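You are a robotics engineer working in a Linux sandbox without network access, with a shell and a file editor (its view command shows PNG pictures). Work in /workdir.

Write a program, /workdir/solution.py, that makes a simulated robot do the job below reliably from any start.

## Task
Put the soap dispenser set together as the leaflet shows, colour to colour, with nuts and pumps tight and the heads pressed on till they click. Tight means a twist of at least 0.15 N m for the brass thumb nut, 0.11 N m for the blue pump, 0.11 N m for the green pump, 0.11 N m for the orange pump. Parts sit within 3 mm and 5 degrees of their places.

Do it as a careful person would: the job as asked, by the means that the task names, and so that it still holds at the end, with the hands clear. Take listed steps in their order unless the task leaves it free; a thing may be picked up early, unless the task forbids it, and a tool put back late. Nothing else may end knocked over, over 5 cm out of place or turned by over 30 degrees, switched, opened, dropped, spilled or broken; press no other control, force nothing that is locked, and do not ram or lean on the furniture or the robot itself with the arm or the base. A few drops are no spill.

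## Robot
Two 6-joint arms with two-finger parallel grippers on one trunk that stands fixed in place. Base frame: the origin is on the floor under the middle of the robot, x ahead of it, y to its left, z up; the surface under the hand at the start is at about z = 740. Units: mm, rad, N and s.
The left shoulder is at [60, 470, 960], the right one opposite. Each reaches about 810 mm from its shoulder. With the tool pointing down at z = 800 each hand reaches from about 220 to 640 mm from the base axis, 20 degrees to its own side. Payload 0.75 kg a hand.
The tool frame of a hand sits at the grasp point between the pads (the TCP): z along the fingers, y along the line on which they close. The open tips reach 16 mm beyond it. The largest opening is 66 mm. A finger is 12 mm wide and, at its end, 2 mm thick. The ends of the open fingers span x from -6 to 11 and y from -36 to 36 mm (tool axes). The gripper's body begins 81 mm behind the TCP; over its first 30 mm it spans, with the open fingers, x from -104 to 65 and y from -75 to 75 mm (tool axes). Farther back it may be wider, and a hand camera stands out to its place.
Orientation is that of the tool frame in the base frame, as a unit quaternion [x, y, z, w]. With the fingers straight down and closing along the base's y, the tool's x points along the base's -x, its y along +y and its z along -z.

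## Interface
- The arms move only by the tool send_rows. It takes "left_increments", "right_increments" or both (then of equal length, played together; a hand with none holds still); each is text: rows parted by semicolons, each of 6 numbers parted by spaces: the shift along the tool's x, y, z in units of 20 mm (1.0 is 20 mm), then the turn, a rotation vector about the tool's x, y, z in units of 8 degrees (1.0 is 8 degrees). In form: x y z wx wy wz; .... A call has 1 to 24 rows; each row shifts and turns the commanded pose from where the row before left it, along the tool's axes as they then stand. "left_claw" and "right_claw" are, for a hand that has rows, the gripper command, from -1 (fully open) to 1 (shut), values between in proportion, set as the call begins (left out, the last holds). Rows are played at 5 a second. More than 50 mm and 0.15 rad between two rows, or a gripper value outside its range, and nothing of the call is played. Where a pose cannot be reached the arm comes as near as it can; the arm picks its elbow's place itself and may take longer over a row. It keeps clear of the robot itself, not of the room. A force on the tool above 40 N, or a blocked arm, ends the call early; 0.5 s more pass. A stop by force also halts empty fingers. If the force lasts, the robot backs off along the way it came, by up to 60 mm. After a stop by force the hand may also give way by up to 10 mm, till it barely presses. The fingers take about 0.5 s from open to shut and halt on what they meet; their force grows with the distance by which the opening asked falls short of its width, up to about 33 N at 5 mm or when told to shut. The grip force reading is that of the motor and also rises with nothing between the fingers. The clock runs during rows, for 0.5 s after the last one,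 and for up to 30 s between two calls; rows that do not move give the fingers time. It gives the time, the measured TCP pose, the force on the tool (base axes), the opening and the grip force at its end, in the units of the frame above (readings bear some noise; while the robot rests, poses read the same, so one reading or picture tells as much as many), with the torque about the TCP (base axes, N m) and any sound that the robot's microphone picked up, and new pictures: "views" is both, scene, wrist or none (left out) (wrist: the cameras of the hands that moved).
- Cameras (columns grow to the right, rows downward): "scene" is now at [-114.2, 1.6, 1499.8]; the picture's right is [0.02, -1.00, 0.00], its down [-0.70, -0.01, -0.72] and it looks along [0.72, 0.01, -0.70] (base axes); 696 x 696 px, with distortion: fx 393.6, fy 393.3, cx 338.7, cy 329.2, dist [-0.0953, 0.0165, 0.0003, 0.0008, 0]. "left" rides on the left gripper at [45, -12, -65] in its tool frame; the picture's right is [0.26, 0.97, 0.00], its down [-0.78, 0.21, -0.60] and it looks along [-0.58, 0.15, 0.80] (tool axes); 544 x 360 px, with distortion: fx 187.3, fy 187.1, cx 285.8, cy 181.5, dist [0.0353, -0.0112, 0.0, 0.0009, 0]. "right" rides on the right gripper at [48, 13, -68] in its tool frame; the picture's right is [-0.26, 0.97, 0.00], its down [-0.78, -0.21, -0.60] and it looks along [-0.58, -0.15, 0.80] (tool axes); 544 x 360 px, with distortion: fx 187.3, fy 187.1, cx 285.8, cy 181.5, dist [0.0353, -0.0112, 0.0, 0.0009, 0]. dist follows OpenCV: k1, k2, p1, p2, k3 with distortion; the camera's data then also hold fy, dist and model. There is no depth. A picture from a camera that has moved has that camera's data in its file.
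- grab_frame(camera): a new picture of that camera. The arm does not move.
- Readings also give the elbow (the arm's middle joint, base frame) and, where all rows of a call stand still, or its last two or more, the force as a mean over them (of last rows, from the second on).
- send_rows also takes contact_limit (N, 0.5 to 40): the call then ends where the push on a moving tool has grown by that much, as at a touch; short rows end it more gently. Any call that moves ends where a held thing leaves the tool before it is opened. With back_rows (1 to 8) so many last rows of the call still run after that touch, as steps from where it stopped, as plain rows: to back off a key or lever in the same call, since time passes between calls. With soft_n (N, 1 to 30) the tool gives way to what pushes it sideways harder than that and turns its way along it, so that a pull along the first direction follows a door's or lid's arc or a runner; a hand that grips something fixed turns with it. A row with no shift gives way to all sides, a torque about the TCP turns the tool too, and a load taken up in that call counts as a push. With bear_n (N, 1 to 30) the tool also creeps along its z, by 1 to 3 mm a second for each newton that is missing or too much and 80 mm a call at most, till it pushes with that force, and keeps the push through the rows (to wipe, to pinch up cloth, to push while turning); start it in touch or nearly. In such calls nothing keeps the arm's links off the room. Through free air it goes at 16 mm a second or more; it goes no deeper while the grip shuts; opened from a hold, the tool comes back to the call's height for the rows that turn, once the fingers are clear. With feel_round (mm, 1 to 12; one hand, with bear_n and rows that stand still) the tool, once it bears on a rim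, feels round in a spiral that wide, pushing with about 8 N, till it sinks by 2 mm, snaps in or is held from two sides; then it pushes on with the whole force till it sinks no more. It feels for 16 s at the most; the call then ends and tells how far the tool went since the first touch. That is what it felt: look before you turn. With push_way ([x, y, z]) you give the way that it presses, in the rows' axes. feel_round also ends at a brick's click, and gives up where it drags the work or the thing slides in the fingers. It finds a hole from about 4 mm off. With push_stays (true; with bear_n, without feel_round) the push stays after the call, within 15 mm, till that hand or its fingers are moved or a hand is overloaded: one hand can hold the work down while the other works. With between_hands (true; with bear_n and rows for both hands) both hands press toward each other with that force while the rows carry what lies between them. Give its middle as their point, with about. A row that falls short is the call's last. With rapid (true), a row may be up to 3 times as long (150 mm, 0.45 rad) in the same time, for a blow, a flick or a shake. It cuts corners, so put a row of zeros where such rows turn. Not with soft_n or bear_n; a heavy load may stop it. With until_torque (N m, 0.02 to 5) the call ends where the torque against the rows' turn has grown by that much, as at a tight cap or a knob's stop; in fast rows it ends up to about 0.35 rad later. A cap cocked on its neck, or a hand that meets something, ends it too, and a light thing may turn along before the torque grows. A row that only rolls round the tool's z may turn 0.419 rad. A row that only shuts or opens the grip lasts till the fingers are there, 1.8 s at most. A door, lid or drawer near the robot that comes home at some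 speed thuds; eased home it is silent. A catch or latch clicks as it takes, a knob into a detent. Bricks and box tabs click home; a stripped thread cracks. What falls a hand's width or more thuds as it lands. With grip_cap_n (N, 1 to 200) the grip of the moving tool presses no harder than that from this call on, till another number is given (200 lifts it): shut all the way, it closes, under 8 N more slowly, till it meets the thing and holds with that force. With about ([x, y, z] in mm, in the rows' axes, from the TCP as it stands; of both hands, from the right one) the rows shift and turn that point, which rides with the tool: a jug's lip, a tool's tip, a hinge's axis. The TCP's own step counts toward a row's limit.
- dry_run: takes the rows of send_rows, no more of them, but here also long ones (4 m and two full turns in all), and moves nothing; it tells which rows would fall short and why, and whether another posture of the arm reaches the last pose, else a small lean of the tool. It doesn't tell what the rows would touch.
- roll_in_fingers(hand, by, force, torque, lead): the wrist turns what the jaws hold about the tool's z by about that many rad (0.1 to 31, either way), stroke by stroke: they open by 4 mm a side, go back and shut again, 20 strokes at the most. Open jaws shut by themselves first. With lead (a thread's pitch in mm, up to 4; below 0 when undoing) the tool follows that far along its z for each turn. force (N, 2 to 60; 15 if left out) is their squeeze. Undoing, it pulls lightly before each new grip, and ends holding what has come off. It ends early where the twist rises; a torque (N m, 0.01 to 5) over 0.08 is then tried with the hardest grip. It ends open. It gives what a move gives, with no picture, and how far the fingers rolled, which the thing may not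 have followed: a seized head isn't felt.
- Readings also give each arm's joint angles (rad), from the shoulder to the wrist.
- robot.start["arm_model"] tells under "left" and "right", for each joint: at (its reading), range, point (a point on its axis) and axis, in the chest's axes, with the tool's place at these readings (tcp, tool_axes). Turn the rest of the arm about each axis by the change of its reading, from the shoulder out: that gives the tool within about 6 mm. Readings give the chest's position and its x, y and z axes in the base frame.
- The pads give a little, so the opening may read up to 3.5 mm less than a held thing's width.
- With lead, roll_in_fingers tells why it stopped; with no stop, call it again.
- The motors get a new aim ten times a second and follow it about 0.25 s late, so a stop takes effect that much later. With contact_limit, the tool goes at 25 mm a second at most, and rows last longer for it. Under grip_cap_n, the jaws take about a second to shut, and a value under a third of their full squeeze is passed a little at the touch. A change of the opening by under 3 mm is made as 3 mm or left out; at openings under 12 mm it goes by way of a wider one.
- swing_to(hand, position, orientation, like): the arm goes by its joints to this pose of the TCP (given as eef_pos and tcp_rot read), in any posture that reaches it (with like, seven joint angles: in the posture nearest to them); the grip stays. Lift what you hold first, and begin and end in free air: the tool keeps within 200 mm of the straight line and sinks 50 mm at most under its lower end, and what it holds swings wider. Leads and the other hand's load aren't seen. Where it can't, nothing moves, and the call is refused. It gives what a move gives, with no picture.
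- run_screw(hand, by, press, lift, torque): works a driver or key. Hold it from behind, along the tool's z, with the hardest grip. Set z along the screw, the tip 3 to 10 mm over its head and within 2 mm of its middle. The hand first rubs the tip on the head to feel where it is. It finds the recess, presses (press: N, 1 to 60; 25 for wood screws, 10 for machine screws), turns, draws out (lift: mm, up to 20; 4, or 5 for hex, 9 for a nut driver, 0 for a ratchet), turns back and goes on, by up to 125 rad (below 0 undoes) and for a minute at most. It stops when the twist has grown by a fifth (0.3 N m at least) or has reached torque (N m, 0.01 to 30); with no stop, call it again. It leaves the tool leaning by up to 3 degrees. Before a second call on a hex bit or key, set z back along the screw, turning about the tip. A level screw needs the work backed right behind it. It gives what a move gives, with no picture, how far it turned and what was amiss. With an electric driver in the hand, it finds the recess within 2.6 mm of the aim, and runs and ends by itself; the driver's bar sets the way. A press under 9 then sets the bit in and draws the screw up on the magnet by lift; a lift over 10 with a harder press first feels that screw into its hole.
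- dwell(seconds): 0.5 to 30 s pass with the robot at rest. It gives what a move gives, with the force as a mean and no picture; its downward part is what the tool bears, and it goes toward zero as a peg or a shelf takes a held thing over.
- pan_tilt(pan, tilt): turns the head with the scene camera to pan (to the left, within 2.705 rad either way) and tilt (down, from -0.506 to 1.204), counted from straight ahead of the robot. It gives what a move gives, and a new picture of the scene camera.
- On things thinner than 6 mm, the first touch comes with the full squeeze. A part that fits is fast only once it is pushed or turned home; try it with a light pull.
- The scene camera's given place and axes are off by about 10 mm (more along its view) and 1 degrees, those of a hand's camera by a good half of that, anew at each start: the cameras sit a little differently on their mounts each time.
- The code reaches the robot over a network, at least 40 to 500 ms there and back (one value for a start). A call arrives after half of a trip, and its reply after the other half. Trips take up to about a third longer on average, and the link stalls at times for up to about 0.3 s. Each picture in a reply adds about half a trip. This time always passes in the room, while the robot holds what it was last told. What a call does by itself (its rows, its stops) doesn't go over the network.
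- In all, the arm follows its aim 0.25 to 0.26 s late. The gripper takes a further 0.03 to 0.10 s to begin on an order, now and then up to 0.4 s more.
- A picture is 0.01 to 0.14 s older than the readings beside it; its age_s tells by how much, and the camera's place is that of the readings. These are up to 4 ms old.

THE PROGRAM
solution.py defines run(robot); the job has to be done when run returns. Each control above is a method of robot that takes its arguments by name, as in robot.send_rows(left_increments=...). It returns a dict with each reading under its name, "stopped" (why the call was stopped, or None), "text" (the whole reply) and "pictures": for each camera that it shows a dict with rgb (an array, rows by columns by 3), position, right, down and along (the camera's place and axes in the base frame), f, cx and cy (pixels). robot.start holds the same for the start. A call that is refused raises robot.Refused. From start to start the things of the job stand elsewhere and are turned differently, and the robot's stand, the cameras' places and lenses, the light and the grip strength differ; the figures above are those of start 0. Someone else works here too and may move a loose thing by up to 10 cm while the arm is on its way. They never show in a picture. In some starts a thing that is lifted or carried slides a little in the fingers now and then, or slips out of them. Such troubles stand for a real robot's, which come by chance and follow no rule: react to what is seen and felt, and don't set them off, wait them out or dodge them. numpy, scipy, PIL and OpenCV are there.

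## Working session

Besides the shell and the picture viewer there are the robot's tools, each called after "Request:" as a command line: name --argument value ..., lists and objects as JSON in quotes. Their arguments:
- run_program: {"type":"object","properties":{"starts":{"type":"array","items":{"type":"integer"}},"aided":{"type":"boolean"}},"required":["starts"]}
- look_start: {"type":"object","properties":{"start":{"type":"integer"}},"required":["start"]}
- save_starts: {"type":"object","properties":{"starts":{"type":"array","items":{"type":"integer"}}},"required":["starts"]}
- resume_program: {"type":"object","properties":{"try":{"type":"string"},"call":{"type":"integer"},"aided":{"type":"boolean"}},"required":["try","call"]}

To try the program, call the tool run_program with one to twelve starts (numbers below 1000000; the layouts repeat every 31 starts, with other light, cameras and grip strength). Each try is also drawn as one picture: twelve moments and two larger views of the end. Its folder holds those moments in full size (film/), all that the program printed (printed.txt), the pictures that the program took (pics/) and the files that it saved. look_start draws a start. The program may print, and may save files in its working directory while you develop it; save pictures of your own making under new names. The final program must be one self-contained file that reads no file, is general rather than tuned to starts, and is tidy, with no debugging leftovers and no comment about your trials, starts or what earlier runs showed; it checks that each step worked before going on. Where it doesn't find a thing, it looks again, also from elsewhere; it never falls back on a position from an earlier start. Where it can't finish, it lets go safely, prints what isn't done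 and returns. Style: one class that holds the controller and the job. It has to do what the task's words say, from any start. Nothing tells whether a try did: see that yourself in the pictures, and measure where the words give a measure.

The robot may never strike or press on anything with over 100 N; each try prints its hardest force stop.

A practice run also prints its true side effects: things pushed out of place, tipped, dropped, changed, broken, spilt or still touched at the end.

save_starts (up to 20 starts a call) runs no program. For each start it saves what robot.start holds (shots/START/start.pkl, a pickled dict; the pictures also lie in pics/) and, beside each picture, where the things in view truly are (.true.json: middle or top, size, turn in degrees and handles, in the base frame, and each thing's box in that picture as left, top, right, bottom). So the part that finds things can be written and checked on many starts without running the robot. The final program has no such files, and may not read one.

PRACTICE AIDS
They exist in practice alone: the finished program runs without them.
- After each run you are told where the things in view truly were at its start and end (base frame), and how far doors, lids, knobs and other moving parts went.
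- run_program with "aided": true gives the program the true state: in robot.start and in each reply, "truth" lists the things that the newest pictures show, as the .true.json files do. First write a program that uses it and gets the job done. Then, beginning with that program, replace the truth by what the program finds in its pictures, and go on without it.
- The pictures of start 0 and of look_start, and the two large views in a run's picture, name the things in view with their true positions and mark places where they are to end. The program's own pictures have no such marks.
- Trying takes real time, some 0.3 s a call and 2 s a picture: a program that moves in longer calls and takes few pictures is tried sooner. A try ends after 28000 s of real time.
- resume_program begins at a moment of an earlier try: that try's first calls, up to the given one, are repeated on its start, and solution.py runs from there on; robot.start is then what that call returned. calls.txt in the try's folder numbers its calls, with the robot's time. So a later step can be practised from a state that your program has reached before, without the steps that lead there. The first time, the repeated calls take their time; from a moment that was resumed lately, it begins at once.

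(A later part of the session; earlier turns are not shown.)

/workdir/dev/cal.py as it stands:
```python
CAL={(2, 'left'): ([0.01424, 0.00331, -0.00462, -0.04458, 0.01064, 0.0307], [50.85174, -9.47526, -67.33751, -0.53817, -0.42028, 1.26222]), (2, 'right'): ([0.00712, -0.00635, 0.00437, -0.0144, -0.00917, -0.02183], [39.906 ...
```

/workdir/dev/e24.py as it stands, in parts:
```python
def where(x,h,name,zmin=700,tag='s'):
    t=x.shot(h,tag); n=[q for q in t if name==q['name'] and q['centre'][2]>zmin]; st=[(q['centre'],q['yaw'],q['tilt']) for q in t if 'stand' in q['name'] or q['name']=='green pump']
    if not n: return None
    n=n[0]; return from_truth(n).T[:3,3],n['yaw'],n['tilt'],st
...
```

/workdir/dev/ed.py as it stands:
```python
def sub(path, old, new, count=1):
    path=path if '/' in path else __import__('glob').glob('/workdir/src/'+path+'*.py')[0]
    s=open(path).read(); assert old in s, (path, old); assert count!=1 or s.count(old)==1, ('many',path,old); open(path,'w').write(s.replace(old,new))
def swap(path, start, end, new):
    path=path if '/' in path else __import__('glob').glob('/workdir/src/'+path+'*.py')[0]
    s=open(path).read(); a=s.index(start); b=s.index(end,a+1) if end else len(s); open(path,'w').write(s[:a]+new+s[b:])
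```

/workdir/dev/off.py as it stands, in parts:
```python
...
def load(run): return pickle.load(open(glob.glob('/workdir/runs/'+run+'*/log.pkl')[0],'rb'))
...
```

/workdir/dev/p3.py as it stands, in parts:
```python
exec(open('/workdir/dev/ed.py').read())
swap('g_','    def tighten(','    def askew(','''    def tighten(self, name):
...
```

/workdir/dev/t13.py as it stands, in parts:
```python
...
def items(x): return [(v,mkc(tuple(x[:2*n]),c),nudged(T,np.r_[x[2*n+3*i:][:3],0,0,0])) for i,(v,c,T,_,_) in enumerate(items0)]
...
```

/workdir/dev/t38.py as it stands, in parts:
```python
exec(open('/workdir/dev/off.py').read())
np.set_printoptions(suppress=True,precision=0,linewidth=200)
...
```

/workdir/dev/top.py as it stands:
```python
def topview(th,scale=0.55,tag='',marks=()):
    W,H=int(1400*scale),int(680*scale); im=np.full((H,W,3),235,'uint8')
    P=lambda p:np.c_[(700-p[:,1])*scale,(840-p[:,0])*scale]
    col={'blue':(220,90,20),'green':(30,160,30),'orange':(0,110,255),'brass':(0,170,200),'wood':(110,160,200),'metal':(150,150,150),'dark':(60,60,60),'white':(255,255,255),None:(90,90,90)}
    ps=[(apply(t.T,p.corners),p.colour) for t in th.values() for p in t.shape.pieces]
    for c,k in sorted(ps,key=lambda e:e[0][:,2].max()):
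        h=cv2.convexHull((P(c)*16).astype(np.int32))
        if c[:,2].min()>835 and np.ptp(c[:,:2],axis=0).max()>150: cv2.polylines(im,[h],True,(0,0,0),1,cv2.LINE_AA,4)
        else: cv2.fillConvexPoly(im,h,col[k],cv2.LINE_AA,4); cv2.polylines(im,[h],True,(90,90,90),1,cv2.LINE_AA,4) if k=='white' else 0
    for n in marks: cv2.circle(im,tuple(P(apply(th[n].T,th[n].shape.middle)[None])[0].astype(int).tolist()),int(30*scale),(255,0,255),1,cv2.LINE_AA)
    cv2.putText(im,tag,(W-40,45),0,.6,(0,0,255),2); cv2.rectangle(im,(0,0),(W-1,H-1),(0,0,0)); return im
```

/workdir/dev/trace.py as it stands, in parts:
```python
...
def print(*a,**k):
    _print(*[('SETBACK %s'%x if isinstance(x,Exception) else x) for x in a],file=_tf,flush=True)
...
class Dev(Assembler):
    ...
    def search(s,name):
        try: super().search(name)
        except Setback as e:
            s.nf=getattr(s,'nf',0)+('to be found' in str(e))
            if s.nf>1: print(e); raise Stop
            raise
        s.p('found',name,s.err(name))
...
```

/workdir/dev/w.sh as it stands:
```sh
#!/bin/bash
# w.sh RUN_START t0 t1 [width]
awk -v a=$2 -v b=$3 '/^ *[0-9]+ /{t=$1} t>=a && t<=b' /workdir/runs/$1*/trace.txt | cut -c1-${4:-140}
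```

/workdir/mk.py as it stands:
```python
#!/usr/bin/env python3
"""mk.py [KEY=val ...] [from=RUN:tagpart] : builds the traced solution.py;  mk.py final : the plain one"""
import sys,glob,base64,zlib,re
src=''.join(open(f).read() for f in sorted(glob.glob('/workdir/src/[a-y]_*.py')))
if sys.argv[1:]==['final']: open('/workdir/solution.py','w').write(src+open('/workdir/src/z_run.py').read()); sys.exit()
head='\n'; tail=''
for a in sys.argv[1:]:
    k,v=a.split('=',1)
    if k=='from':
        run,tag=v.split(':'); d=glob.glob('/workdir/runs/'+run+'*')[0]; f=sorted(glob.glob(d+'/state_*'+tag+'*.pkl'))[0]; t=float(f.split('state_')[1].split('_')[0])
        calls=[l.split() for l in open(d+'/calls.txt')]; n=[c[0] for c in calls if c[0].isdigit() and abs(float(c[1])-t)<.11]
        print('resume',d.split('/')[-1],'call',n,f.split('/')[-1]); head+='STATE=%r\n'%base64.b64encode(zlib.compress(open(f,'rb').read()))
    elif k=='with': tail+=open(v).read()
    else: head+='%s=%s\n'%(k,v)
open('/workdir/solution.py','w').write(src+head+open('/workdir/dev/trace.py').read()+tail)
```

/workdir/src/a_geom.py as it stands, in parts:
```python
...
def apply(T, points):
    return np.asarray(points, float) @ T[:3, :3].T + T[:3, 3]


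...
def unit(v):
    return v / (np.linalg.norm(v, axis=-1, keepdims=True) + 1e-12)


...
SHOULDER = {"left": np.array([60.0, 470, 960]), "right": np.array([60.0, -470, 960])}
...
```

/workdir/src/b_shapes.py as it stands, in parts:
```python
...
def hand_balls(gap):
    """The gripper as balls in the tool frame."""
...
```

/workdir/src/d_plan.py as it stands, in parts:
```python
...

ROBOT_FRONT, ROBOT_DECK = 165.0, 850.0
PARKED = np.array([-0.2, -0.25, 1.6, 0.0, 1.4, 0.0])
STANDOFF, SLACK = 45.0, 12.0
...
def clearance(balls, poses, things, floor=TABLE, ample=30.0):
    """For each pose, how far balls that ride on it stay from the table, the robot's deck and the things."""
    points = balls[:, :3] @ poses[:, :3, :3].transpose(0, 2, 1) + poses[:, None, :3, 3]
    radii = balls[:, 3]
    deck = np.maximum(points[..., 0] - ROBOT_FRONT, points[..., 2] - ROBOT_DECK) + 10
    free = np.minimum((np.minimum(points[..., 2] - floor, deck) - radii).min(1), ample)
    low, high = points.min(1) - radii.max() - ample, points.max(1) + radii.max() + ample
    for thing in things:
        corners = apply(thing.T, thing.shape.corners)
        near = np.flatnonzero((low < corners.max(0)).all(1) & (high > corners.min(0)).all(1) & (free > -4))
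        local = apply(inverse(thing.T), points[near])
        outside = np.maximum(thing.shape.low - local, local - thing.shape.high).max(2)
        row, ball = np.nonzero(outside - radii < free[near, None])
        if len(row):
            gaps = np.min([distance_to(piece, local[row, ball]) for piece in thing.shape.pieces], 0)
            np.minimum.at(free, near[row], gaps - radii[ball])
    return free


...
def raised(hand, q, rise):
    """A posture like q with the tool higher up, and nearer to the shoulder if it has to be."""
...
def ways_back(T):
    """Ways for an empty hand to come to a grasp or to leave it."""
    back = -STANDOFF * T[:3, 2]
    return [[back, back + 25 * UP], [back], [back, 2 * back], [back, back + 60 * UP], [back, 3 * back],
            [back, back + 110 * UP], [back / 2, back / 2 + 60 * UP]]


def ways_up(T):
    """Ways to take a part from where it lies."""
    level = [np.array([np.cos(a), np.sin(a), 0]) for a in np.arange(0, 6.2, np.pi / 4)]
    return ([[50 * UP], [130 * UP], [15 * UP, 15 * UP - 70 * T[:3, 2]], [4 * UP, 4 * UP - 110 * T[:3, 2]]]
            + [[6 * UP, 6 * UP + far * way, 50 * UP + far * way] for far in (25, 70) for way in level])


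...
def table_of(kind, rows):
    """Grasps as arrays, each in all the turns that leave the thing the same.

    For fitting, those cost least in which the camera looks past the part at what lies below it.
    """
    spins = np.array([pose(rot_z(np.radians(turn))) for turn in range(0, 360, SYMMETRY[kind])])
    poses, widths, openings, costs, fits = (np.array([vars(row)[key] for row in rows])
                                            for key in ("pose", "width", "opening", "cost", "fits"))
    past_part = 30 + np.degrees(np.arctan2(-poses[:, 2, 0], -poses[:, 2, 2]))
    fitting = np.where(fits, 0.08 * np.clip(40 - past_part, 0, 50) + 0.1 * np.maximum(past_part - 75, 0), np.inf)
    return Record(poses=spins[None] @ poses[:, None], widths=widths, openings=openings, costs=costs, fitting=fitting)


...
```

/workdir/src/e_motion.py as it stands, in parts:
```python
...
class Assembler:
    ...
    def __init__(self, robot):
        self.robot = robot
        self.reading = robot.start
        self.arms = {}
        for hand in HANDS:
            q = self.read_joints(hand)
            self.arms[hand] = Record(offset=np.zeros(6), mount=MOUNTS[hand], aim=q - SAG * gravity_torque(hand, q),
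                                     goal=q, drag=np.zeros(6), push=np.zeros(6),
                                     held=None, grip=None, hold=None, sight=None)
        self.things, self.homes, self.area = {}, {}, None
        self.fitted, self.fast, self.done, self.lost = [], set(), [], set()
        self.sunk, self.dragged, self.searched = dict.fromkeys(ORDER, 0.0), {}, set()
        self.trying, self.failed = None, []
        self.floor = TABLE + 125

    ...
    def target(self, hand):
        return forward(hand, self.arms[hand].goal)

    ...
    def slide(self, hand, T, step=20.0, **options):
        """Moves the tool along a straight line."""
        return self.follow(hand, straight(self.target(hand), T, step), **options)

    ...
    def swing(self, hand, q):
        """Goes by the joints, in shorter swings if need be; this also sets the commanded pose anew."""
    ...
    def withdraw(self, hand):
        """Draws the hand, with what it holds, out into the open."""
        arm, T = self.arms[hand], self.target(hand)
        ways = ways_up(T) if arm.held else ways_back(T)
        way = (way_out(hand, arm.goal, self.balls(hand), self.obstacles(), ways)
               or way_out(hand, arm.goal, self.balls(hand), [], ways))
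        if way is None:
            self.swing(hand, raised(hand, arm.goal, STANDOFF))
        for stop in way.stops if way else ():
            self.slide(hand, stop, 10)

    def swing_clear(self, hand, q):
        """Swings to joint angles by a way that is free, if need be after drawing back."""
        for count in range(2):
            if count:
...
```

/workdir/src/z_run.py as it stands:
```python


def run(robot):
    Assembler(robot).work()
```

Request:
run_program --starts '[85]' --aided true

```text
start 85: the program ran to its end; ended at 150 s after 905 calls; force stops 0; side effects: none; picture: runs/056_start85/film.png
truly, at the start (base frame, mm): neck bar middle [318.0, -23.0, 759.0], turned -115.0 degrees; blue dispenser bottle middle [570.0, -11.0, 800.0], turned -83.0 degrees; green dispenser bottle middle [609.0, 209.0, 800.0], turned -106.0 degrees; orange dispenser bottle middle [442.0, 243.0, 800.0], turned -13.0 degrees; brass thumb nut middle [612.0, -94.0, 748.0], turned 154.0 degrees; brass thumb nut middle [342.0, 199.0, 748.0], turned 67.0 degrees; blue pump middle [374.0, -466.0, 754.0], turned 17.0 degrees; blue pump head middle [261.0, -326.0, 751.0], turned 105.0 degrees; green pump middle [549.0, -466.0, 754.0], turned -40.0 degrees; green pump head middle [418.0, -401.0, 751.0], turned 156.0 degrees; orange pump middle [470.0, -366.0, 753.0], turned -18.0 degrees; orange pump head middle [514.0, -516.0, 751.0], turned -111.0 degrees; bar rest middle [318.0, -23.0, 748.0], turned -115.0 degrees; dispenser stand middle [468.0, 0.0, 803.0], turned -90.0 degrees; peg board middle [404.0, -300.0, 752.0], turned -117.0 degrees; pump holder middle [524.0, -372.0, 794.0], turned -117.0 degrees
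truly, at the end (base frame, mm): neck bar middle [318.0, -23.0, 759.0], turned -115.0 degrees; blue dispenser bottle middle [570.0, -11.0, 800.0], turned -83.0 degrees; green dispenser bottle middle [609.0, 209.0, 800.0], turned -106.0 degrees; orange dispenser bottle middle [442.0, 243.0, 800.0], turned -13.0 degrees; brass thumb nut middle [612.0, -94.0, 748.0], turned 154.0 degrees; brass thumb nut middle [342.0, 199.0, 748.0], turned 67.0 degrees; blue pump middle [374.0, -466.0, 754.0], turned 17.0 degrees; blue pump head middle [261.0, -326.0, 751.0], turned 105.0 degrees; green pump middle [549.0, -466.0, 754.0], turned -40.0 degrees; green pump head middle [418.0, -401.0, 751.0], turned 156.0 degrees; orange pump middle [470.0, -366.0, 753.0], turned -18.0 degrees; orange pump head middle [514.0, -516.0, 751.0], turned -111.0 degrees; pump holder middle [524.0, -372.0, 794.0], turned -117.0 degrees
```

```bash
cd /workdir && cat > dev/t39.py <<'E'
exec(open('/workdir/dev/off.py').read())
import re,collections
D=pickle.load(open('/workdir/runs/056_start85/deck.pkl','rb'))
print(collections.Counter(re.sub(r'[-\d.]+','#',d[4])[:260] for d in D).most_common(6))
bad=np.array(['every row' not in d[4] for d in D]); deck=np.array([d[3] for d in D])
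for lo in range(-25,25,4):
    m=(deck>=lo)&(deck<lo+4); print(lo,m.sum(),bad[m].mean().round(2))
E
python dev/t39.py
```

```text
[('every row is in reach', 713), ("left hand would fall short: row # (row #: the arm would meet the robot's body; short by # mm and # rad; no clear posture reaches the last pose from here; it does with the tool turned by [#, #, #] rad about the base axes)", 98), ("right hand would fall short: row # (row #: the arm would meet the robot's body; short by # mm and # rad; no clear posture reaches the last pose from here; it does with the tool turned by [#, #, #] rad about the base axes)", 82), ("left hand would fall short: row # (row #: the arm would meet the robot's body; short by # mm and # rad; another posture of the arm reaches the last pose)", 4), ("right hand would fall short: row # (row #: the arm would meet the robot's body; short by # mm and # rad; another posture of the arm reaches the last pose)", 3)]
-25 23 0.91
-21 34 0.76
-17 39 0.72
-13 55 0.64
-9 40 0.38
-5 54 0.44
-1 71 0.21
3 84 0.11
7 85 0.05
11 104 0.06
15 130 0.02
19 128 0.02
23 53 0.0
```

```bash
cd /workdir && cat >> dev/t39.py <<'E'
from scipy.optimize import minimize
b=hand_balls(40); P=np.array([apply(d[1],b[:,:3]) for d in D])
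grp=np.select([b[:,2]>-72,b[:,0]>43,(b[:,0]<-45),b[:,2]>-101],[0,1,2,3],4)
print(np.bincount(grp))
def model(x):
    u=P[...,0]-x[0]; v=P[...,2]-x[1]
    d=np.hypot(np.maximum(u,0),np.maximum(v,0))+np.minimum(np.maximum(u,v),0)
    return (d-b[:,3]-np.r_[x[2:5],0,x[5]][grp]).min(1)
def loss(x):
    z=model(x)/2; return np.logaddexp(0,np.where(bad,z,-z)).sum()+1e-3*(x[2:]**2).sum()
best=min((minimize(loss,[X,Z,0,0,0,0],method='Powell') for X in (160,185) for Z in (820,850,880)),key=lambda r:r.fun); print(best.x.round(1),best.fun)
m=model(best.x)
for lo in range(-12,20,3):
    k=(m>=lo)&(m<lo+3); print(lo,k.sum(),bad[k].mean().round(2))
for d,mm in zip(D,m):
    if 'every' not in d[4] and mm>8: print(d[0],d[1][:3,3].round(),d[2].round(2),round(mm),d[4][28:110])
E
python dev/t39.py | tail -28
```

```text
-6 42 0.81
-3 32 0.44
0 40 0.25
3 50 0.14
6 52 0.1
9 58 0.05
12 56 0.05
15 59 0.08
18 51 0.06
left [223. 483. 832.] [ 0.28 -0.37  2.87 -0.56  0.58 -1.8 ] 19 row 2 (row 2: the arm would meet the robot's body; short by 29.0 mm and 0.0 rad; n
left [283. 503. 792.] [-0.18  0.02  2.66  0.1   0.33  2.59] 34 row 2 (row 2: the arm would meet the robot's body; short by 6.0 mm and 0.0 rad; no
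left [222. 458. 833.] [ 0.57 -0.16  2.73 -0.56  0.83  2.35] 11 row 2 (row 2: the arm would meet the robot's body; short by 15.0 mm and 0.0 rad; n
left [289. 523. 797.] [ 0.01  0.01  2.74 -1.14  0.3  -1.38] 13 row 2 (row 2: the arm would meet the robot's body; short by 8.0 mm and 0.0 rad; no
left [245. 494. 771.] [-0.15  0.11  2.68  0.05  0.4  -2.69] 19 row 2 (row 2: the arm would meet the robot's body; short by 14.0 mm and 0.0 rad; n
left [244. 531. 833.] [ 0.2  -0.17  2.77 -0.85  0.7  -1.48] 33 row 2 (row 2: the arm would meet the robot's body; short by 21.0 mm and 0.0 rad; n
left [249. 503. 780.] [-0.12  0.04  2.72 -0.16  0.35 -2.33] 20 row 2 (row 2: the arm would meet the robot's body; short by 12.0 mm and 0.0 rad; n
left [224. 508. 808.] [-0.24 -0.15  2.75  0.03  0.55  2.65] 18 row 2 (row 2: the arm would meet the robot's body; short by 18.0 mm and 0.0 rad; n
left [225. 454. 816.] [ 0.18 -0.2   2.76 -0.13  0.58  2.81] 13 row 2 (row 2: the arm would meet the robot's body; short by 8.0 mm and 0.0 rad; no
left [238. 436. 788.] [0.04 0.02 2.69 0.28 0.5  1.55] 10 row 2 (row 2: the arm would meet the robot's body; short by 6.0 mm and 0.0 rad; no
right [ 246. -490.  798.] [-0.32  0.    2.67  0.37  0.58  2.03] 28  row 2 (row 2: the arm would meet the robot's body; short by 3.0 mm and 0.0 rad; n
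right [ 229. -455.  833.] [ 0.1  -0.31  2.77 -0.01  0.61 -1.24] 18  row 2 (row 2: the arm would meet the robot's body; short by 3.0 mm and 0.0 rad; n
right [ 236. -519.  788.] [-0.18  0.    2.71 -0.19  0.46 -2.65] 16  row 2 (row 2: the arm would meet the robot's body; short by 22.0 mm and 0.0 rad; 
right [ 220. -430.  836.] [-0.15 -0.36  2.85  0.57  0.63 -1.57] 13  row 2 (row 2: the arm would meet the robot's body; short by 9.0 mm and 0.0 rad; n
right [ 265. -454.  794.] [ 0.21 -0.01  2.7  -0.36  0.4  -2.23] 34  row 2 (row 2: the arm would meet the robot's body; short by 10.0 mm and 0.0 rad; 
right [ 228. -500.  798.] [-0.13 -0.01  2.67 -0.06  0.62  1.34] 9  row 2 (row 2: the arm would meet the robot's body; short by 7.0 mm and 0.0 rad; n
right [ 255. -454.  810.] [ 0.1  -0.19  2.82 -0.06  0.28  1.39] 15  row 2 (row 2: the arm would meet the robot's body; short by 5.0 mm and 0.0 rad; n
right [ 225. -480.  835.] [-0.36 -0.39  2.85  0.46  0.58  0.36] 11  row 2 (row 2: the arm would meet the robot's body; short by 25.0 mm and 0.0 rad; 
right [ 228. -408.  767.] [0.11 0.17 2.66 0.48 0.5  2.39] 17  row 2 (row 2: the arm would meet the robot's body; short by 28.0 mm and 0.0 rad; 
```

```bash
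cd /workdir && python - <<'E'
exec(open('/workdir/dev/off.py').read())
from scipy.optimize import minimize
D=pickle.load(open('/workdir/runs/056_start85/deck.pkl','rb'))
bad=np.array(['every row' not in d[4] for d in D])
b=hand_balls(40); P=np.array([apply(d[1],b[:,:3]) for d in D])
grp=np.select([b[:,2]>-72,b[:,0]>43,(b[:,0]<-45),b[:,2]>-101],[0,1,2,3],4)
def model(x):
    d=np.maximum(P[...,0]-x[0],P[...,2]-x[1])
    c=np.maximum(np.maximum(P[...,0]-x[2],np.abs(np.abs(P[...,1])-470)-x[3]),P[...,2]-x[4])
    return (np.minimum(d,c)-b[:,3]).min(1)
def loss(x):
    z=model(x)/2; return np.logaddexp(0,np.where(bad,z,-z)).sum()
best=min((minimize(loss,[X,Z,195,W,Zc],method='Powell') for X in (160,) for Z in (830,860) for W in (50,100) for Zc in (860,920)),key=lambda r:r.fun); print(best.x.round(1),best.fun)
m=model(best.x)
for lo in range(-12,24,3):
    k=(m>=lo)&(m<lo+3); print(lo,k.sum(),bad[k].mean().round(2))
for d,mm in zip(D,m):
    if 'every' not in d[4] and mm>7: print(d[0],d[1][:3,3].round(),d[2].round(2),round(mm),d[4][75:110])
q=np.array([d[2] for d in D]); 
for lo in np.arange(2.2,2.9,.1): k=(q[:,2]>lo)&(q[:,2]<lo+.1); print(round(lo,1),k.sum(),bad[k].mean().round(2))
E
```

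```text
[167.2 826.2 155.2  44.5 895.9] 158.58861412982748
-12 21 0.9
-9 36 0.97
-6 30 0.77
-3 33 0.73
0 53 0.36
3 56 0.25
6 62 0.0
9 53 0.0
12 64 0.0
15 82 0.0
18 86 0.0
21 73 0.0
2.2 55 0.09
2.3 58 0.14
2.4 82 0.12
2.5 96 0.12
2.6 112 0.26
2.7 89 0.39
2.8 47 0.51
```

```bash
cd /workdir && python - <<'E'
exec(open('dev/ed.py').read())
sub('d','ROBOT_FRONT, ROBOT_DECK = 165.0, 850.0\n','# How far forward and up the hands must keep from the robot\'s deck, and from the columns of its shoulders.\nDECK, COLUMN, COLUMN_HALF_WIDTH = (172.0, 831.0), (160.0, 901.0), 49.0\n')
sub('d','''    deck = np.maximum(points[..., 0] - ROBOT_FRONT, points[..., 2] - ROBOT_DECK) + 10
    free = np.minimum((np.minimum(points[..., 2] - floor, deck) - radii).min(1), ample)
''','''    x, y, z = np.moveaxis(points, -1, 0)
    deck = np.maximum(x - DECK[0], z - DECK[1])
    column = np.maximum(np.maximum(x - COLUMN[0], z - COLUMN[1]), np.abs(np.abs(y) - SHOULDER["left"][1]) - COLUMN_HALF_WIDTH)
    free = np.minimum((np.minimum(z - floor, np.minimum(deck, column)) - radii).min(1), ample)
''')
sub('d',"stay from the table, the robot's deck and the things","stay from the table, the robot and the things")
sub('e','''        """Draws the hand, with what it holds, out into the open."""
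        arm, T = self.arms[hand], self.target(hand)
        ways = ways_up(T) if arm.held else ways_back(T)
''','''        """Draws the hand, with what it holds, out into the open; not in a direction in which that has just failed."""
        arm, T = self.arms[hand], self.target(hand)
        ways = [way for way in (ways_up(T) if arm.held else ways_back(T))
                if all(unit(way[-1]) @ tried < 0.97 for tried in arm.blocked)]
''')
sub('e','''        if way is None:
            self.swing(hand, raised(hand, arm.goal, STANDOFF))
        for stop in way.stops if way else ():
            self.slide(hand, stop, 10)
''','''        if way is None:
            arm.blocked = []
            return self.swing(hand, raised(hand, arm.goal, STANDOFF))
        arm.blocked.append(unit((way.stops[-1] - T)[:3, 3]))
        for stop in way.stops:
            self.slide(hand, stop, 10)
        arm.blocked = []
''')
sub('e','held=None, grip=None, hold=None, sight=None)','held=None, grip=None, hold=None, sight=None, blocked=[])')
E
grep -n "ROBOT_FRONT\|ROBOT_DECK" src/*.py; dev/w.sh 055_start78 500 800 | cut -c1-170 | tail -32
```

```text
 502 grip 0.81/0.5 gap 24.1 d [ 0.  -0.1 -0.5] [ 0.  1. -0.] err [ 7.9 -5.1 -0.6] l2/0
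 506 grip 0.84/0.6 gap 24.1 d [ 0.2 -0.  -0.3] [-0.  0.  0.] err [ 6.9 -5.  -0.8] l2/0
 506 SEAT left nut left c1 w24 tilt22 e1.16
 508  grip 0.78/0.6 gap 24.1 d [ 0.1 -0.1 -0.1] [ 0. -0. -0.] err [ 6.8 -5.7 -0.2] l0/2
 508  refit stand 0.70/-0.2 d [-0.4  0.8  0.5] err [ 5.6 -5.5  0.5] l0/0
 510  grip 0.83/0.6 gap 24.0 d [-0.   0.1  0.1] [-0. -0.  0.] err [ 6.6 -4.7 -0.3] l0/2
 510  refit stand 0.67/0.1 d [ 0.2 -0.2  0.3] err [ 5.8 -5.6  0.8] l0/0
 512  peck [4.4 2.1 4.7]
 518  peck [-1.5  0.1 -1.8]
 521  LEAVE left left nut
 524   refit stand 0.60/-0.1 d [-0.1  0.5 -0.3] err [ 5.6 -5.1  0.5] l0/0
 524   refit left nut 0.82/0.2 d [-0.6 -0.6 -2.3] err [ 7.9 -5.8 -1.6] l0/0
 524 TIGHTEN left nut
 524  REACH_FOR left nut left c7 w24 tilt30 e0.86 turn-142
 529   refit stand 0.58/0.2 d [ 0.9 -0.4 -0.9] err [ 6.5 -5.5 -0.4] l0/0
 529   refit left nut 0.79/0.3 d [-1.2 -0.3 -0.3] err [ 8.3 -6.4 -0.6] l0/0
 531   refit stand 0.63/0.2 d [ 0.1  0.2 -0.3] err [ 6.6 -5.4 -0.8] l0/0
 531   refit left nut 0.87/0.5 d [ 0.5  0.2 -0.7] err [ 8.7 -6.  -1.6] l0/0
 776  refit stand 0.09/-0.6 d [0. 0. 0.] err [-2.2 -4.4 -0.6] l0/0
 776  refit left nut 0.13/-0.3 d [0. 0. 0.] err [-9.3 -5.7 -1.5] l0/0
SETBACK the fingers miss the left nut
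 780 RECOVER
 787  SEARCH stand
```

```bash
cd /workdir && dev/w.sh 055_start83 1935 2080 | cut -c1-150 | tail -42; echo; dev/w.sh 055_start80 1315 1375 | cut -c1-150 | head -12
```

```text
1975  turn -6/-46 0.15 gap 28.8/16 [-1.1  1.9 87. ] yaw 48.0 tilt 2 stand [512.0, 150.0] -92.0 82.0
1992  turn -46/-46 0.15 gap 26.4/12 [-3.7  2.7 87. ] yaw 48.0 tilt 4 stand [508.0, 149.0] -93.0 80.0
1993  LEAVE left orange pump
1998   refit stand 0.18/-0.6 d [0. 0. 0.] err [ 6.2  4.1 -0.3] l0/0
1998   refit orange pump 0.04/0.2 d [0. 0. 0.] err [ 8.5  7.4 -0.6] l0/0
SETBACK the orange pump doesn't seem to sit right
1998 RECOVER
2001  SEARCH stand
2019   found stand [-0.5  3.1 -0. ] l0/0
2019  SEARCH orange pump
2064   refit stand 0.92/0.1 d [-0.7 -0.4 -0.4] err [-1.2  2.8 -0.5] l0/0
2064   refit orange pump 0.79/0.0 d [-1.5 -1.7 -2.1] err [-0.1  1.9 -2.6] l1/0
2064   found orange pump [-0.1  2.3 -0.5] l0/0
2064 DONE orange pump [ 0.  -1.2 86. ] yaw 50.0 tilt 0 stand [506.0, 149.0] -94.0 bottle 82.0 real 2235
2064 REACH_FOR blue head right c8 w26 tilt10 e1.62
2077  refit blue head 0.87/-0.1 d [-0.3  0.6 -0.3] err [-0.3  2.6  1.2] l0/0
2080  refit blue head 0.94/-0.1 d [-0.2 -0.2 -0.6] err [-0.6  2.5  0.6] l0/0
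2080  refit peg board 0.78/-1.2 d [-0.3 -0.3  0.8] err [-0.2  1.   0.4] l0/0

1315   refit stand 0.62/-0.2 d [ 1.  -0.6 -1.2] err [-0.5  4.4 -0.2] l0/0
1315   refit blue pump 0.88/-0.1 d [ 0.   0.4 -1.8] err [-1.4  5.4 -2.2] l0/0
1315 DONE blue pump [ 0.5  0.  86. ] yaw 96.0 tilt 0 stand [459.0, 100.0] -89.0 bottle 86.0 real 1543
1315 REACH_FOR green pump left c12 w12 tilt57 e1.03
1330  refit green pump 0.52/-0.1 d [-0.7  0.6 -0.8] err [-2.9  5.9 -0.8] l89/88
SETBACK the green pump isn't as it was
1330 RECOVER
1333  SEARCH green pump
1372   found green pump [-1.9  5.5 -2.4] l89/88
1372 REACH_FOR green pump left c13 w12 tilt47 e0.95
```

```bash
cd /workdir && python - <<'E'
exec(open('dev/ed.py').read())
sub('d','0.1 * np.maximum(past_part - 75, 0)','0.15 * np.maximum(past_part - 75, 0)')
E
cat runs/05[245]*/trace.txt | grep SETBACK | sed -E 's/(left|right|blue|green|orange) //g' | sort | uniq -c | sort -rn; grep -c "thud" runs/05[245]*/trace.txt | grep -v ":0"; cat dev/t25.py | head -30; cat dev/w.py | head -30
```

```text
     16 SETBACK the arm stopped: out of reach
     12 SETBACK the arm can't follow its way
     11 SETBACK the pump can't be brought to its place
     10 SETBACK there is no room to take the pump that way
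     10 SETBACK the head can't be got at
      4 SETBACK the pump doesn't seem to sit right
      4 SETBACK the arm stopped: stopped in row 6 (hand): the force on the tool passed its limit at 40 N (the readings are from after the stop); the commanded pose is now the measured one
      3 SETBACK the arm stopped: stopped in row 5 (hand): the force on the tool passed its limit at 40 N (the readings are from after the stop); the commanded pose is now the measured one
      3 SETBACK the arm stopped: stopped in row 22 (hand): the force on the tool passed its limit at 47 N (the readings are from after the stop); the commanded pose is now the measured one
      3 SETBACK the arm stopped: stopped in row 22 (hand): the force on the tool passed its limit at 46 N (the readings are from after the stop); the commanded pose is now the measured one
      3 SETBACK the arm stopped: stopped in row 22 (hand): the force on the tool passed its limit at 45 N (the readings are from after the stop); the commanded pose is now the measured one
      3 SETBACK the arm stopped: stopped in row 22 (hand): the force on the tool passed its limit at 43 N (the readings are from after the stop); the commanded pose is now the measured one
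      2 SETBACK there is no room to take the nut that way
      2 SETBACK there is no room to take the head that way
      2 SETBACK the pump isn't as it was
      2 SETBACK the head isn't as it was
      2 SETBACK the fingers miss the nut
      2 SETBACK the bottle is not to be found
      2 SETBACK the bottle doesn't go in
      2 SETBACK the arm stopped: stopped in row 22 (hand): the force on the tool passed its limit at 48 N (the readings are from after the stop); the commanded pose is now the measured one
      2 SETBACK the arm stopped: stopped in row 10 (hand): the force on the tool passed its limit at 40 N (the readings are from after the stop); the commanded pose is now the measured one
      2 SETBACK the arm stopped: stopped (hand): the force on the tool passed its limit at 40 N (the readings are from after the stop); the commanded pose is now the measured one
      1 SETBACK the stand isn't as it was
      1 SETBACK the pump isn't in the fingers
      1 SETBACK the nut isn't as it was
      1 SETBACK the nut doesn't seem to sit right
      1 SETBACK the neck bar doesn't go in
      1 SETBACK the head doesn't seem to sit right
      1 SETBACK the head doesn't go in
      1 SETBACK the fingers miss the pump
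      1 SETBACK the bottle doesn't seem to sit right
      1 SETBACK the arm stopped: stopped in row 5 (hand): the held thing the tool; the commanded pose is now the measured one
      1 SETBACK the arm stopped: stopped in row 4 (hand): the force on the tool passed its limit at 66 N (the readings are from after the stop); the commanded pose is now the measured one
      1 SETBACK the arm stopped: stopped in row 3 (hand): the force on the tool passed its limit at 40 N (the readings are from after the stop); the commanded pose is now the measured one
      1 SETBACK the arm stopped: stopped in row 24 (hand): the held thing the tool; the commanded pose is now the measured one
      1 SETBACK the arm stopped: stopped in row 24 (hand): the force on the tool passed its limit at 48 N (the readings are from after the stop); the commanded pose is now the measured one
      1 SETBACK the arm stopped: stopped in row 22 (hand): the force on the tool passed its limit at 44 N (the readings are from after the stop); the commanded pose is now the measured one
      1 SETBACK the arm stopped: stopped in row 15 (hand): the held thing the tool; the commanded pose is now the measured one
      1 SETBACK the arm has no free way
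      1 SETBACK something is in the hand's way
exec(open('/workdir/dev/w.py').read())
import time
class Fake(Assembler):
    def __init__(s,th):
        s.things=th; s.arms={h:Record(held=None) for h in HANDS}; s.fitted=[]; s.failed=[]; s.dragged={}; s.lost=set()
        s.homes={n:t.T for n,t in th.items()}; s.area=ConvexHull([apply(t.T,t.shape.middle)[:2] for t in s.obstacles('leaflet')]).equations
    def drag(s,name,m):
        f=s.things[name]; mo=m.goal@inverse(f.T); r=[k for k in ORDER if rides_on(f,s.things[k])]
        print('  drag',name,(m.goal-f.T)[:2,3].round(),np.degrees(heading(mo)).round(),m.hand,'c%.0f'%m.cost,r)
        for k in r+[name]: s.things[k].T=mo@s.things[k].T
    def set_aside(s,name,later):
        m=s.best_pick(name,later); print('  aside',name,m and '%s c%.0f w%d'%(m.hand,m.cost,m.width))
        if m is None: s.make_way(name); return s.set_aside(name,later)
        s.things[name].T=shifted(s.things[name].T,(0,3000,0))
for n in map(int,sys.argv[1:]):
    t0=time.time(); x=Fake(getworld(n)); print(n)
    try:
        for name in ORDER[4:]: x.keep_in_reach(name)
        for k in ORDER: x.things[k].T=x.seat_of(k)
        x.fitted=list(ORDER)
        for k in x.dragged: x.put_back(k)
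    except Setback as e: print(' ',e)
    print('  t %.0f'%(time.time()-t0))
exec(open('/workdir/dev/off.py').read())
exec(open('/workdir/dev/top.py').read())
def getworld(st):
    Wd=pickle.load(open('/workdir/worlds/%d.pkl'%st,'rb')); th={}
    sh={'stand':STAND,'leaflet':LEAFLET,'neck bar':BAR,'peg board':PEG_BOARD,'pump holder':HOLDER}
    for n,T in Wd.items():
        c=n.split()[0]
        if n in sh: th[n]=Record(shape=sh[n],T=T)
        elif 'nut' in n: th[n]=Record(shape=NUT,T=T)
        elif 'bottle' in n: th[c+' bottle']=Record(shape=BOTTLES[c],T=T)
        elif 'head' in n: th[c+' head']=Record(shape=HEADS[c],T=T)
        else: th[n]=Record(shape=PUMPS[c],T=T)
    a,b=sorted([th.pop('nut1'),th.pop('nut2')],key=lambda t:-t.T[1,3]); th['left nut'],th['right nut']=a,b
    th['rest']=Record(shape=REST,T=up(th['neck bar'].T,-16)); return th
def goals(th,n):
    T=th['stand'].T@pose(None,(0,*SEATS[n]))
    return [(abs(wrap(a,360))/120,T@pose(rot_z(np.radians(180+a)))) for a in range(0,360,30)] if 'head' in n else [(0,T)]
def desc(m):
    if m is None: return 'NONE'
    tool=forward(m.hand,m.q); return '%s%s %.0f w%d t%d'%(m.hand[0],'' if m.direct else '+',m.cost,m.width,180-lean(tool))
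ORDER=[c+' bottle' for c in COLOURS[::-1]]+['neck bar','left nut','right nut']+[c+' '+k for k in('pump','head') for c in COLOURS]
def area_of(th): return ConvexHull([apply(t.T,t.shape.middle)[:2] for n,t in th.items() if n!='leaflet']).equations
```

```bash
cd /workdir && for f in runs/05[245]*/trace.txt; do grep -n "the held thing left\|isn't in the fingers" $f | while IFS=: read n rest; do echo "== $f"; sed -n "$((n-3)),$((n+5))p" $f | cut -c1-140; done; done; (time python dev/t25.py 0 4 8 12 13 21) 2>&1 | tail -42
```

```text
== runs/052_start62/trace.txt
 795   refit right nut 0.83/0.2 d [ 2.5 -2.4 -0.3] err [-2.5 -1.4 -0. ] l0/0
 797   refit stand 0.72/-0.1 d [ 0.2 -0.5  0.2] err [-1.9 -0.1  0.2] l0/0
 797   refit right nut 0.90/0.2 d [-0.1 -0.3  0. ] err [-2.5 -2.2  0.4] l0/0
SETBACK the right arm stopped: stopped in row 15 (right hand): the held thing left the tool; the commanded pose is now the measured one
1102 RECOVER
1108 TIGHTEN right nut
1108  REACH_FOR right nut right c12 w24 tilt25 e0.93 turn-85
1113   refit stand 0.70/-0.1 d [0.3 0.1 0.2] err [-1.2 -0.7  0.5] l0/0
1113   refit right nut 0.84/-0.0 d [-0.7  1.9  0.2] err [-3.  -2.   0.8] l0/0
== runs/052_start63/trace.txt
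 583  refit blue pump 0.84/0.0 d [-0.9 -1.5  2.1] err [0.5 1.2 2.7] l90/88
 583  refit rest 0.40/0.1 d [  1.2 -10.7   0.3] err [-0.5 -4.2  0.6] l0/0
 588 grip 0.91/0.2 gap 41.4 d [-1.1  0.3  0.6] [-0. -0. -0.] err [1.  0.7 1.9] l0/0
SETBACK the left arm stopped: stopped in row 5 (left hand): the held thing left the tool; the commanded pose is now the measured one
 590 RECOVER
 598  SEARCH neck bar
 611   found neck bar [ 0.3  0.3 -0.1] l0/0
 611 REACH_FOR neck bar left c3 w42 tilt18 e2.21
 619  refit neck bar 0.97/0.2 d [0.6 1.  2.1] err [0.9 1.3 2. ] l0/0
== runs/052_start63/trace.txt
1538   refit green pump 0.76/-0.4 d [ 0.1 -0.8  0.2] err [1.5 2.5 1.5] l0/0
1540   refit stand 0.56/-0.0 d [-0.1 -0.7  0.8] err [1.5 1.8 1.9] l0/0
1540   refit green pump 0.76/-0.5 d [-0.   0.2 -0.3] err [1.2 2.1 2. ] l0/0
SETBACK the left arm stopped: stopped in row 24 (left hand): the held thing left the tool; the commanded pose is now the measured one
1616 RECOVER
1622 TIGHTEN green pump
1622  REACH_FOR green pump left c7 w30 tilt30 e1.62 turn-180
1628   refit stand 0.55/-0.2 d [ 0.2 -1.   0.1] err [1.  1.9 2.3] l0/0
1628   refit green pump 0.86/-0.8 d [2.  2.9 0.5] err [0.5 2.  2.6] l0/0
== runs/054_start74/trace.txt
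1244  peck [  2.2  -2.7 109.4]
1249  peck [-1.7  1.2 92.5]
1253  grip 0.00/0.0 gap 3.0 d [ 0. -0.  0.] [0. 0. 0.] err [-17.   -4.8  25.6] l2/24
SETBACK the blue pump isn't in the fingers
1253 RECOVER
1260  SEARCH blue pump
1278   refit stand 0.78/-0.2 d [0.1 0.7 0.4] err [-4.5 -4.2  0.7] l0/0
1278   refit blue pump 0.07/-1.0 d [0. 0. 0.] err [-175.   -86.    74.3] l0/91
1278   refit blue pump 0.12/1.2 d [0. 0. 0.] err [-156.7  -83.1  119.3] l3/91
0
  drag pump holder [  0. 160.] 0.0 right c2 []
  drag pump holder [  -0. -160.] 0.0 right c1 []
  t 6
4
  drag pump holder [-70.   0.] 0.0 right c1 ['green pump']
  drag pump holder [-18. -30.] -20.0 right c1 ['green pump']
  aside orange head left c19 w26
  drag pump holder [87. 30.] 20.0 right c1 []
  t 16
8
  drag stand [-12.   7.] 8.0 right c1 []
  aside right nut left c11 w24
  aside green pump right c21 w4
  t 8
12
  drag pump holder [-30. -18.] -0.0 right c1 []
  drag pump holder [30. 18.] -0.0 right c2 []
  t 9
13
  aside right nut left c10 w24
  drag pump holder [18. 30.] 0.0 right c1 []
  drag pump holder [-17. -30.] -0.0 right c1 []
  t 10
21
  aside green pump left c16 w4
  aside blue pump right c15 w4
  aside orange pump None
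  drag pump holder [ 55. -95.] 20.0 right c2 []
  aside orange pump right c14 w30
  drag pump holder [-55.  95.] -20.0 right c2 []
  t 18

real	1m6.773s
user	1m3.796s
sys	0m3.167s
```

```bash
cd /workdir && python - <<'E'
import re,glob
fin={78:[(-55,-95),(8,86),(87,87)],79:[(-8,-91),(24,86),(79,88)],80:[(8,87),(28,-88),(-30,-92)],81:[(67,-91),(61,-92),(50,89)],82:[(30,-88),(0,91),(97,-91)],83:[(-75,87),(9,85),(-40,86)],84:[(-90,-91),(13,-86),(1,92)]}
for st,v in fin.items():
    L=open(f'runs/055_start{st}/trace.txt').read(); o=[]
    for c,(p,b) in zip(('blue','green','orange'),v):
        m=re.search(r'DONE %s pump .*? yaw (\S+) tilt \S+ stand \[.*?\] (\S+) bottle (\S+)'%c,L)
        try: o.append(((p-b)-(float(m[1])+float(m[2])-float(m[3]))+180)%360-180)
        except Exception: o.append('?')
    print(st,o)
E
grep -h "turn.* 0\.\(2\|15\) gap" runs/055*/trace.txt | awk '{print $3,$4,$6}' | awk '{split($1,a,"/"); k=$2" "(a[1]==a[2]?"full":(a[1]>-8?"<8":(a[1]>-20?"<20":"more"))); c[k]++} END{for(k in c) print k,c[k]}' | sort; ./mk.py TRIES=6
```

```text
78 [0.0, 0.0, 1.0]
79 [1.0, 1.0, 0.0]
80 [0.0, 0.0, 0.0]
81 [0.0, 0.0, 1.0]
82 [0.0, 0.0, 0.0]
83 [0.0, 0.0, 0.0]
84 [1.0, -1.0, 0.0]
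0.15 <20 6
0.15 <8 29
0.15 full 9
0.15 more 5
0.2 <20 6
0.2 <8 10
0.2 full 24
0.2 more 15
```

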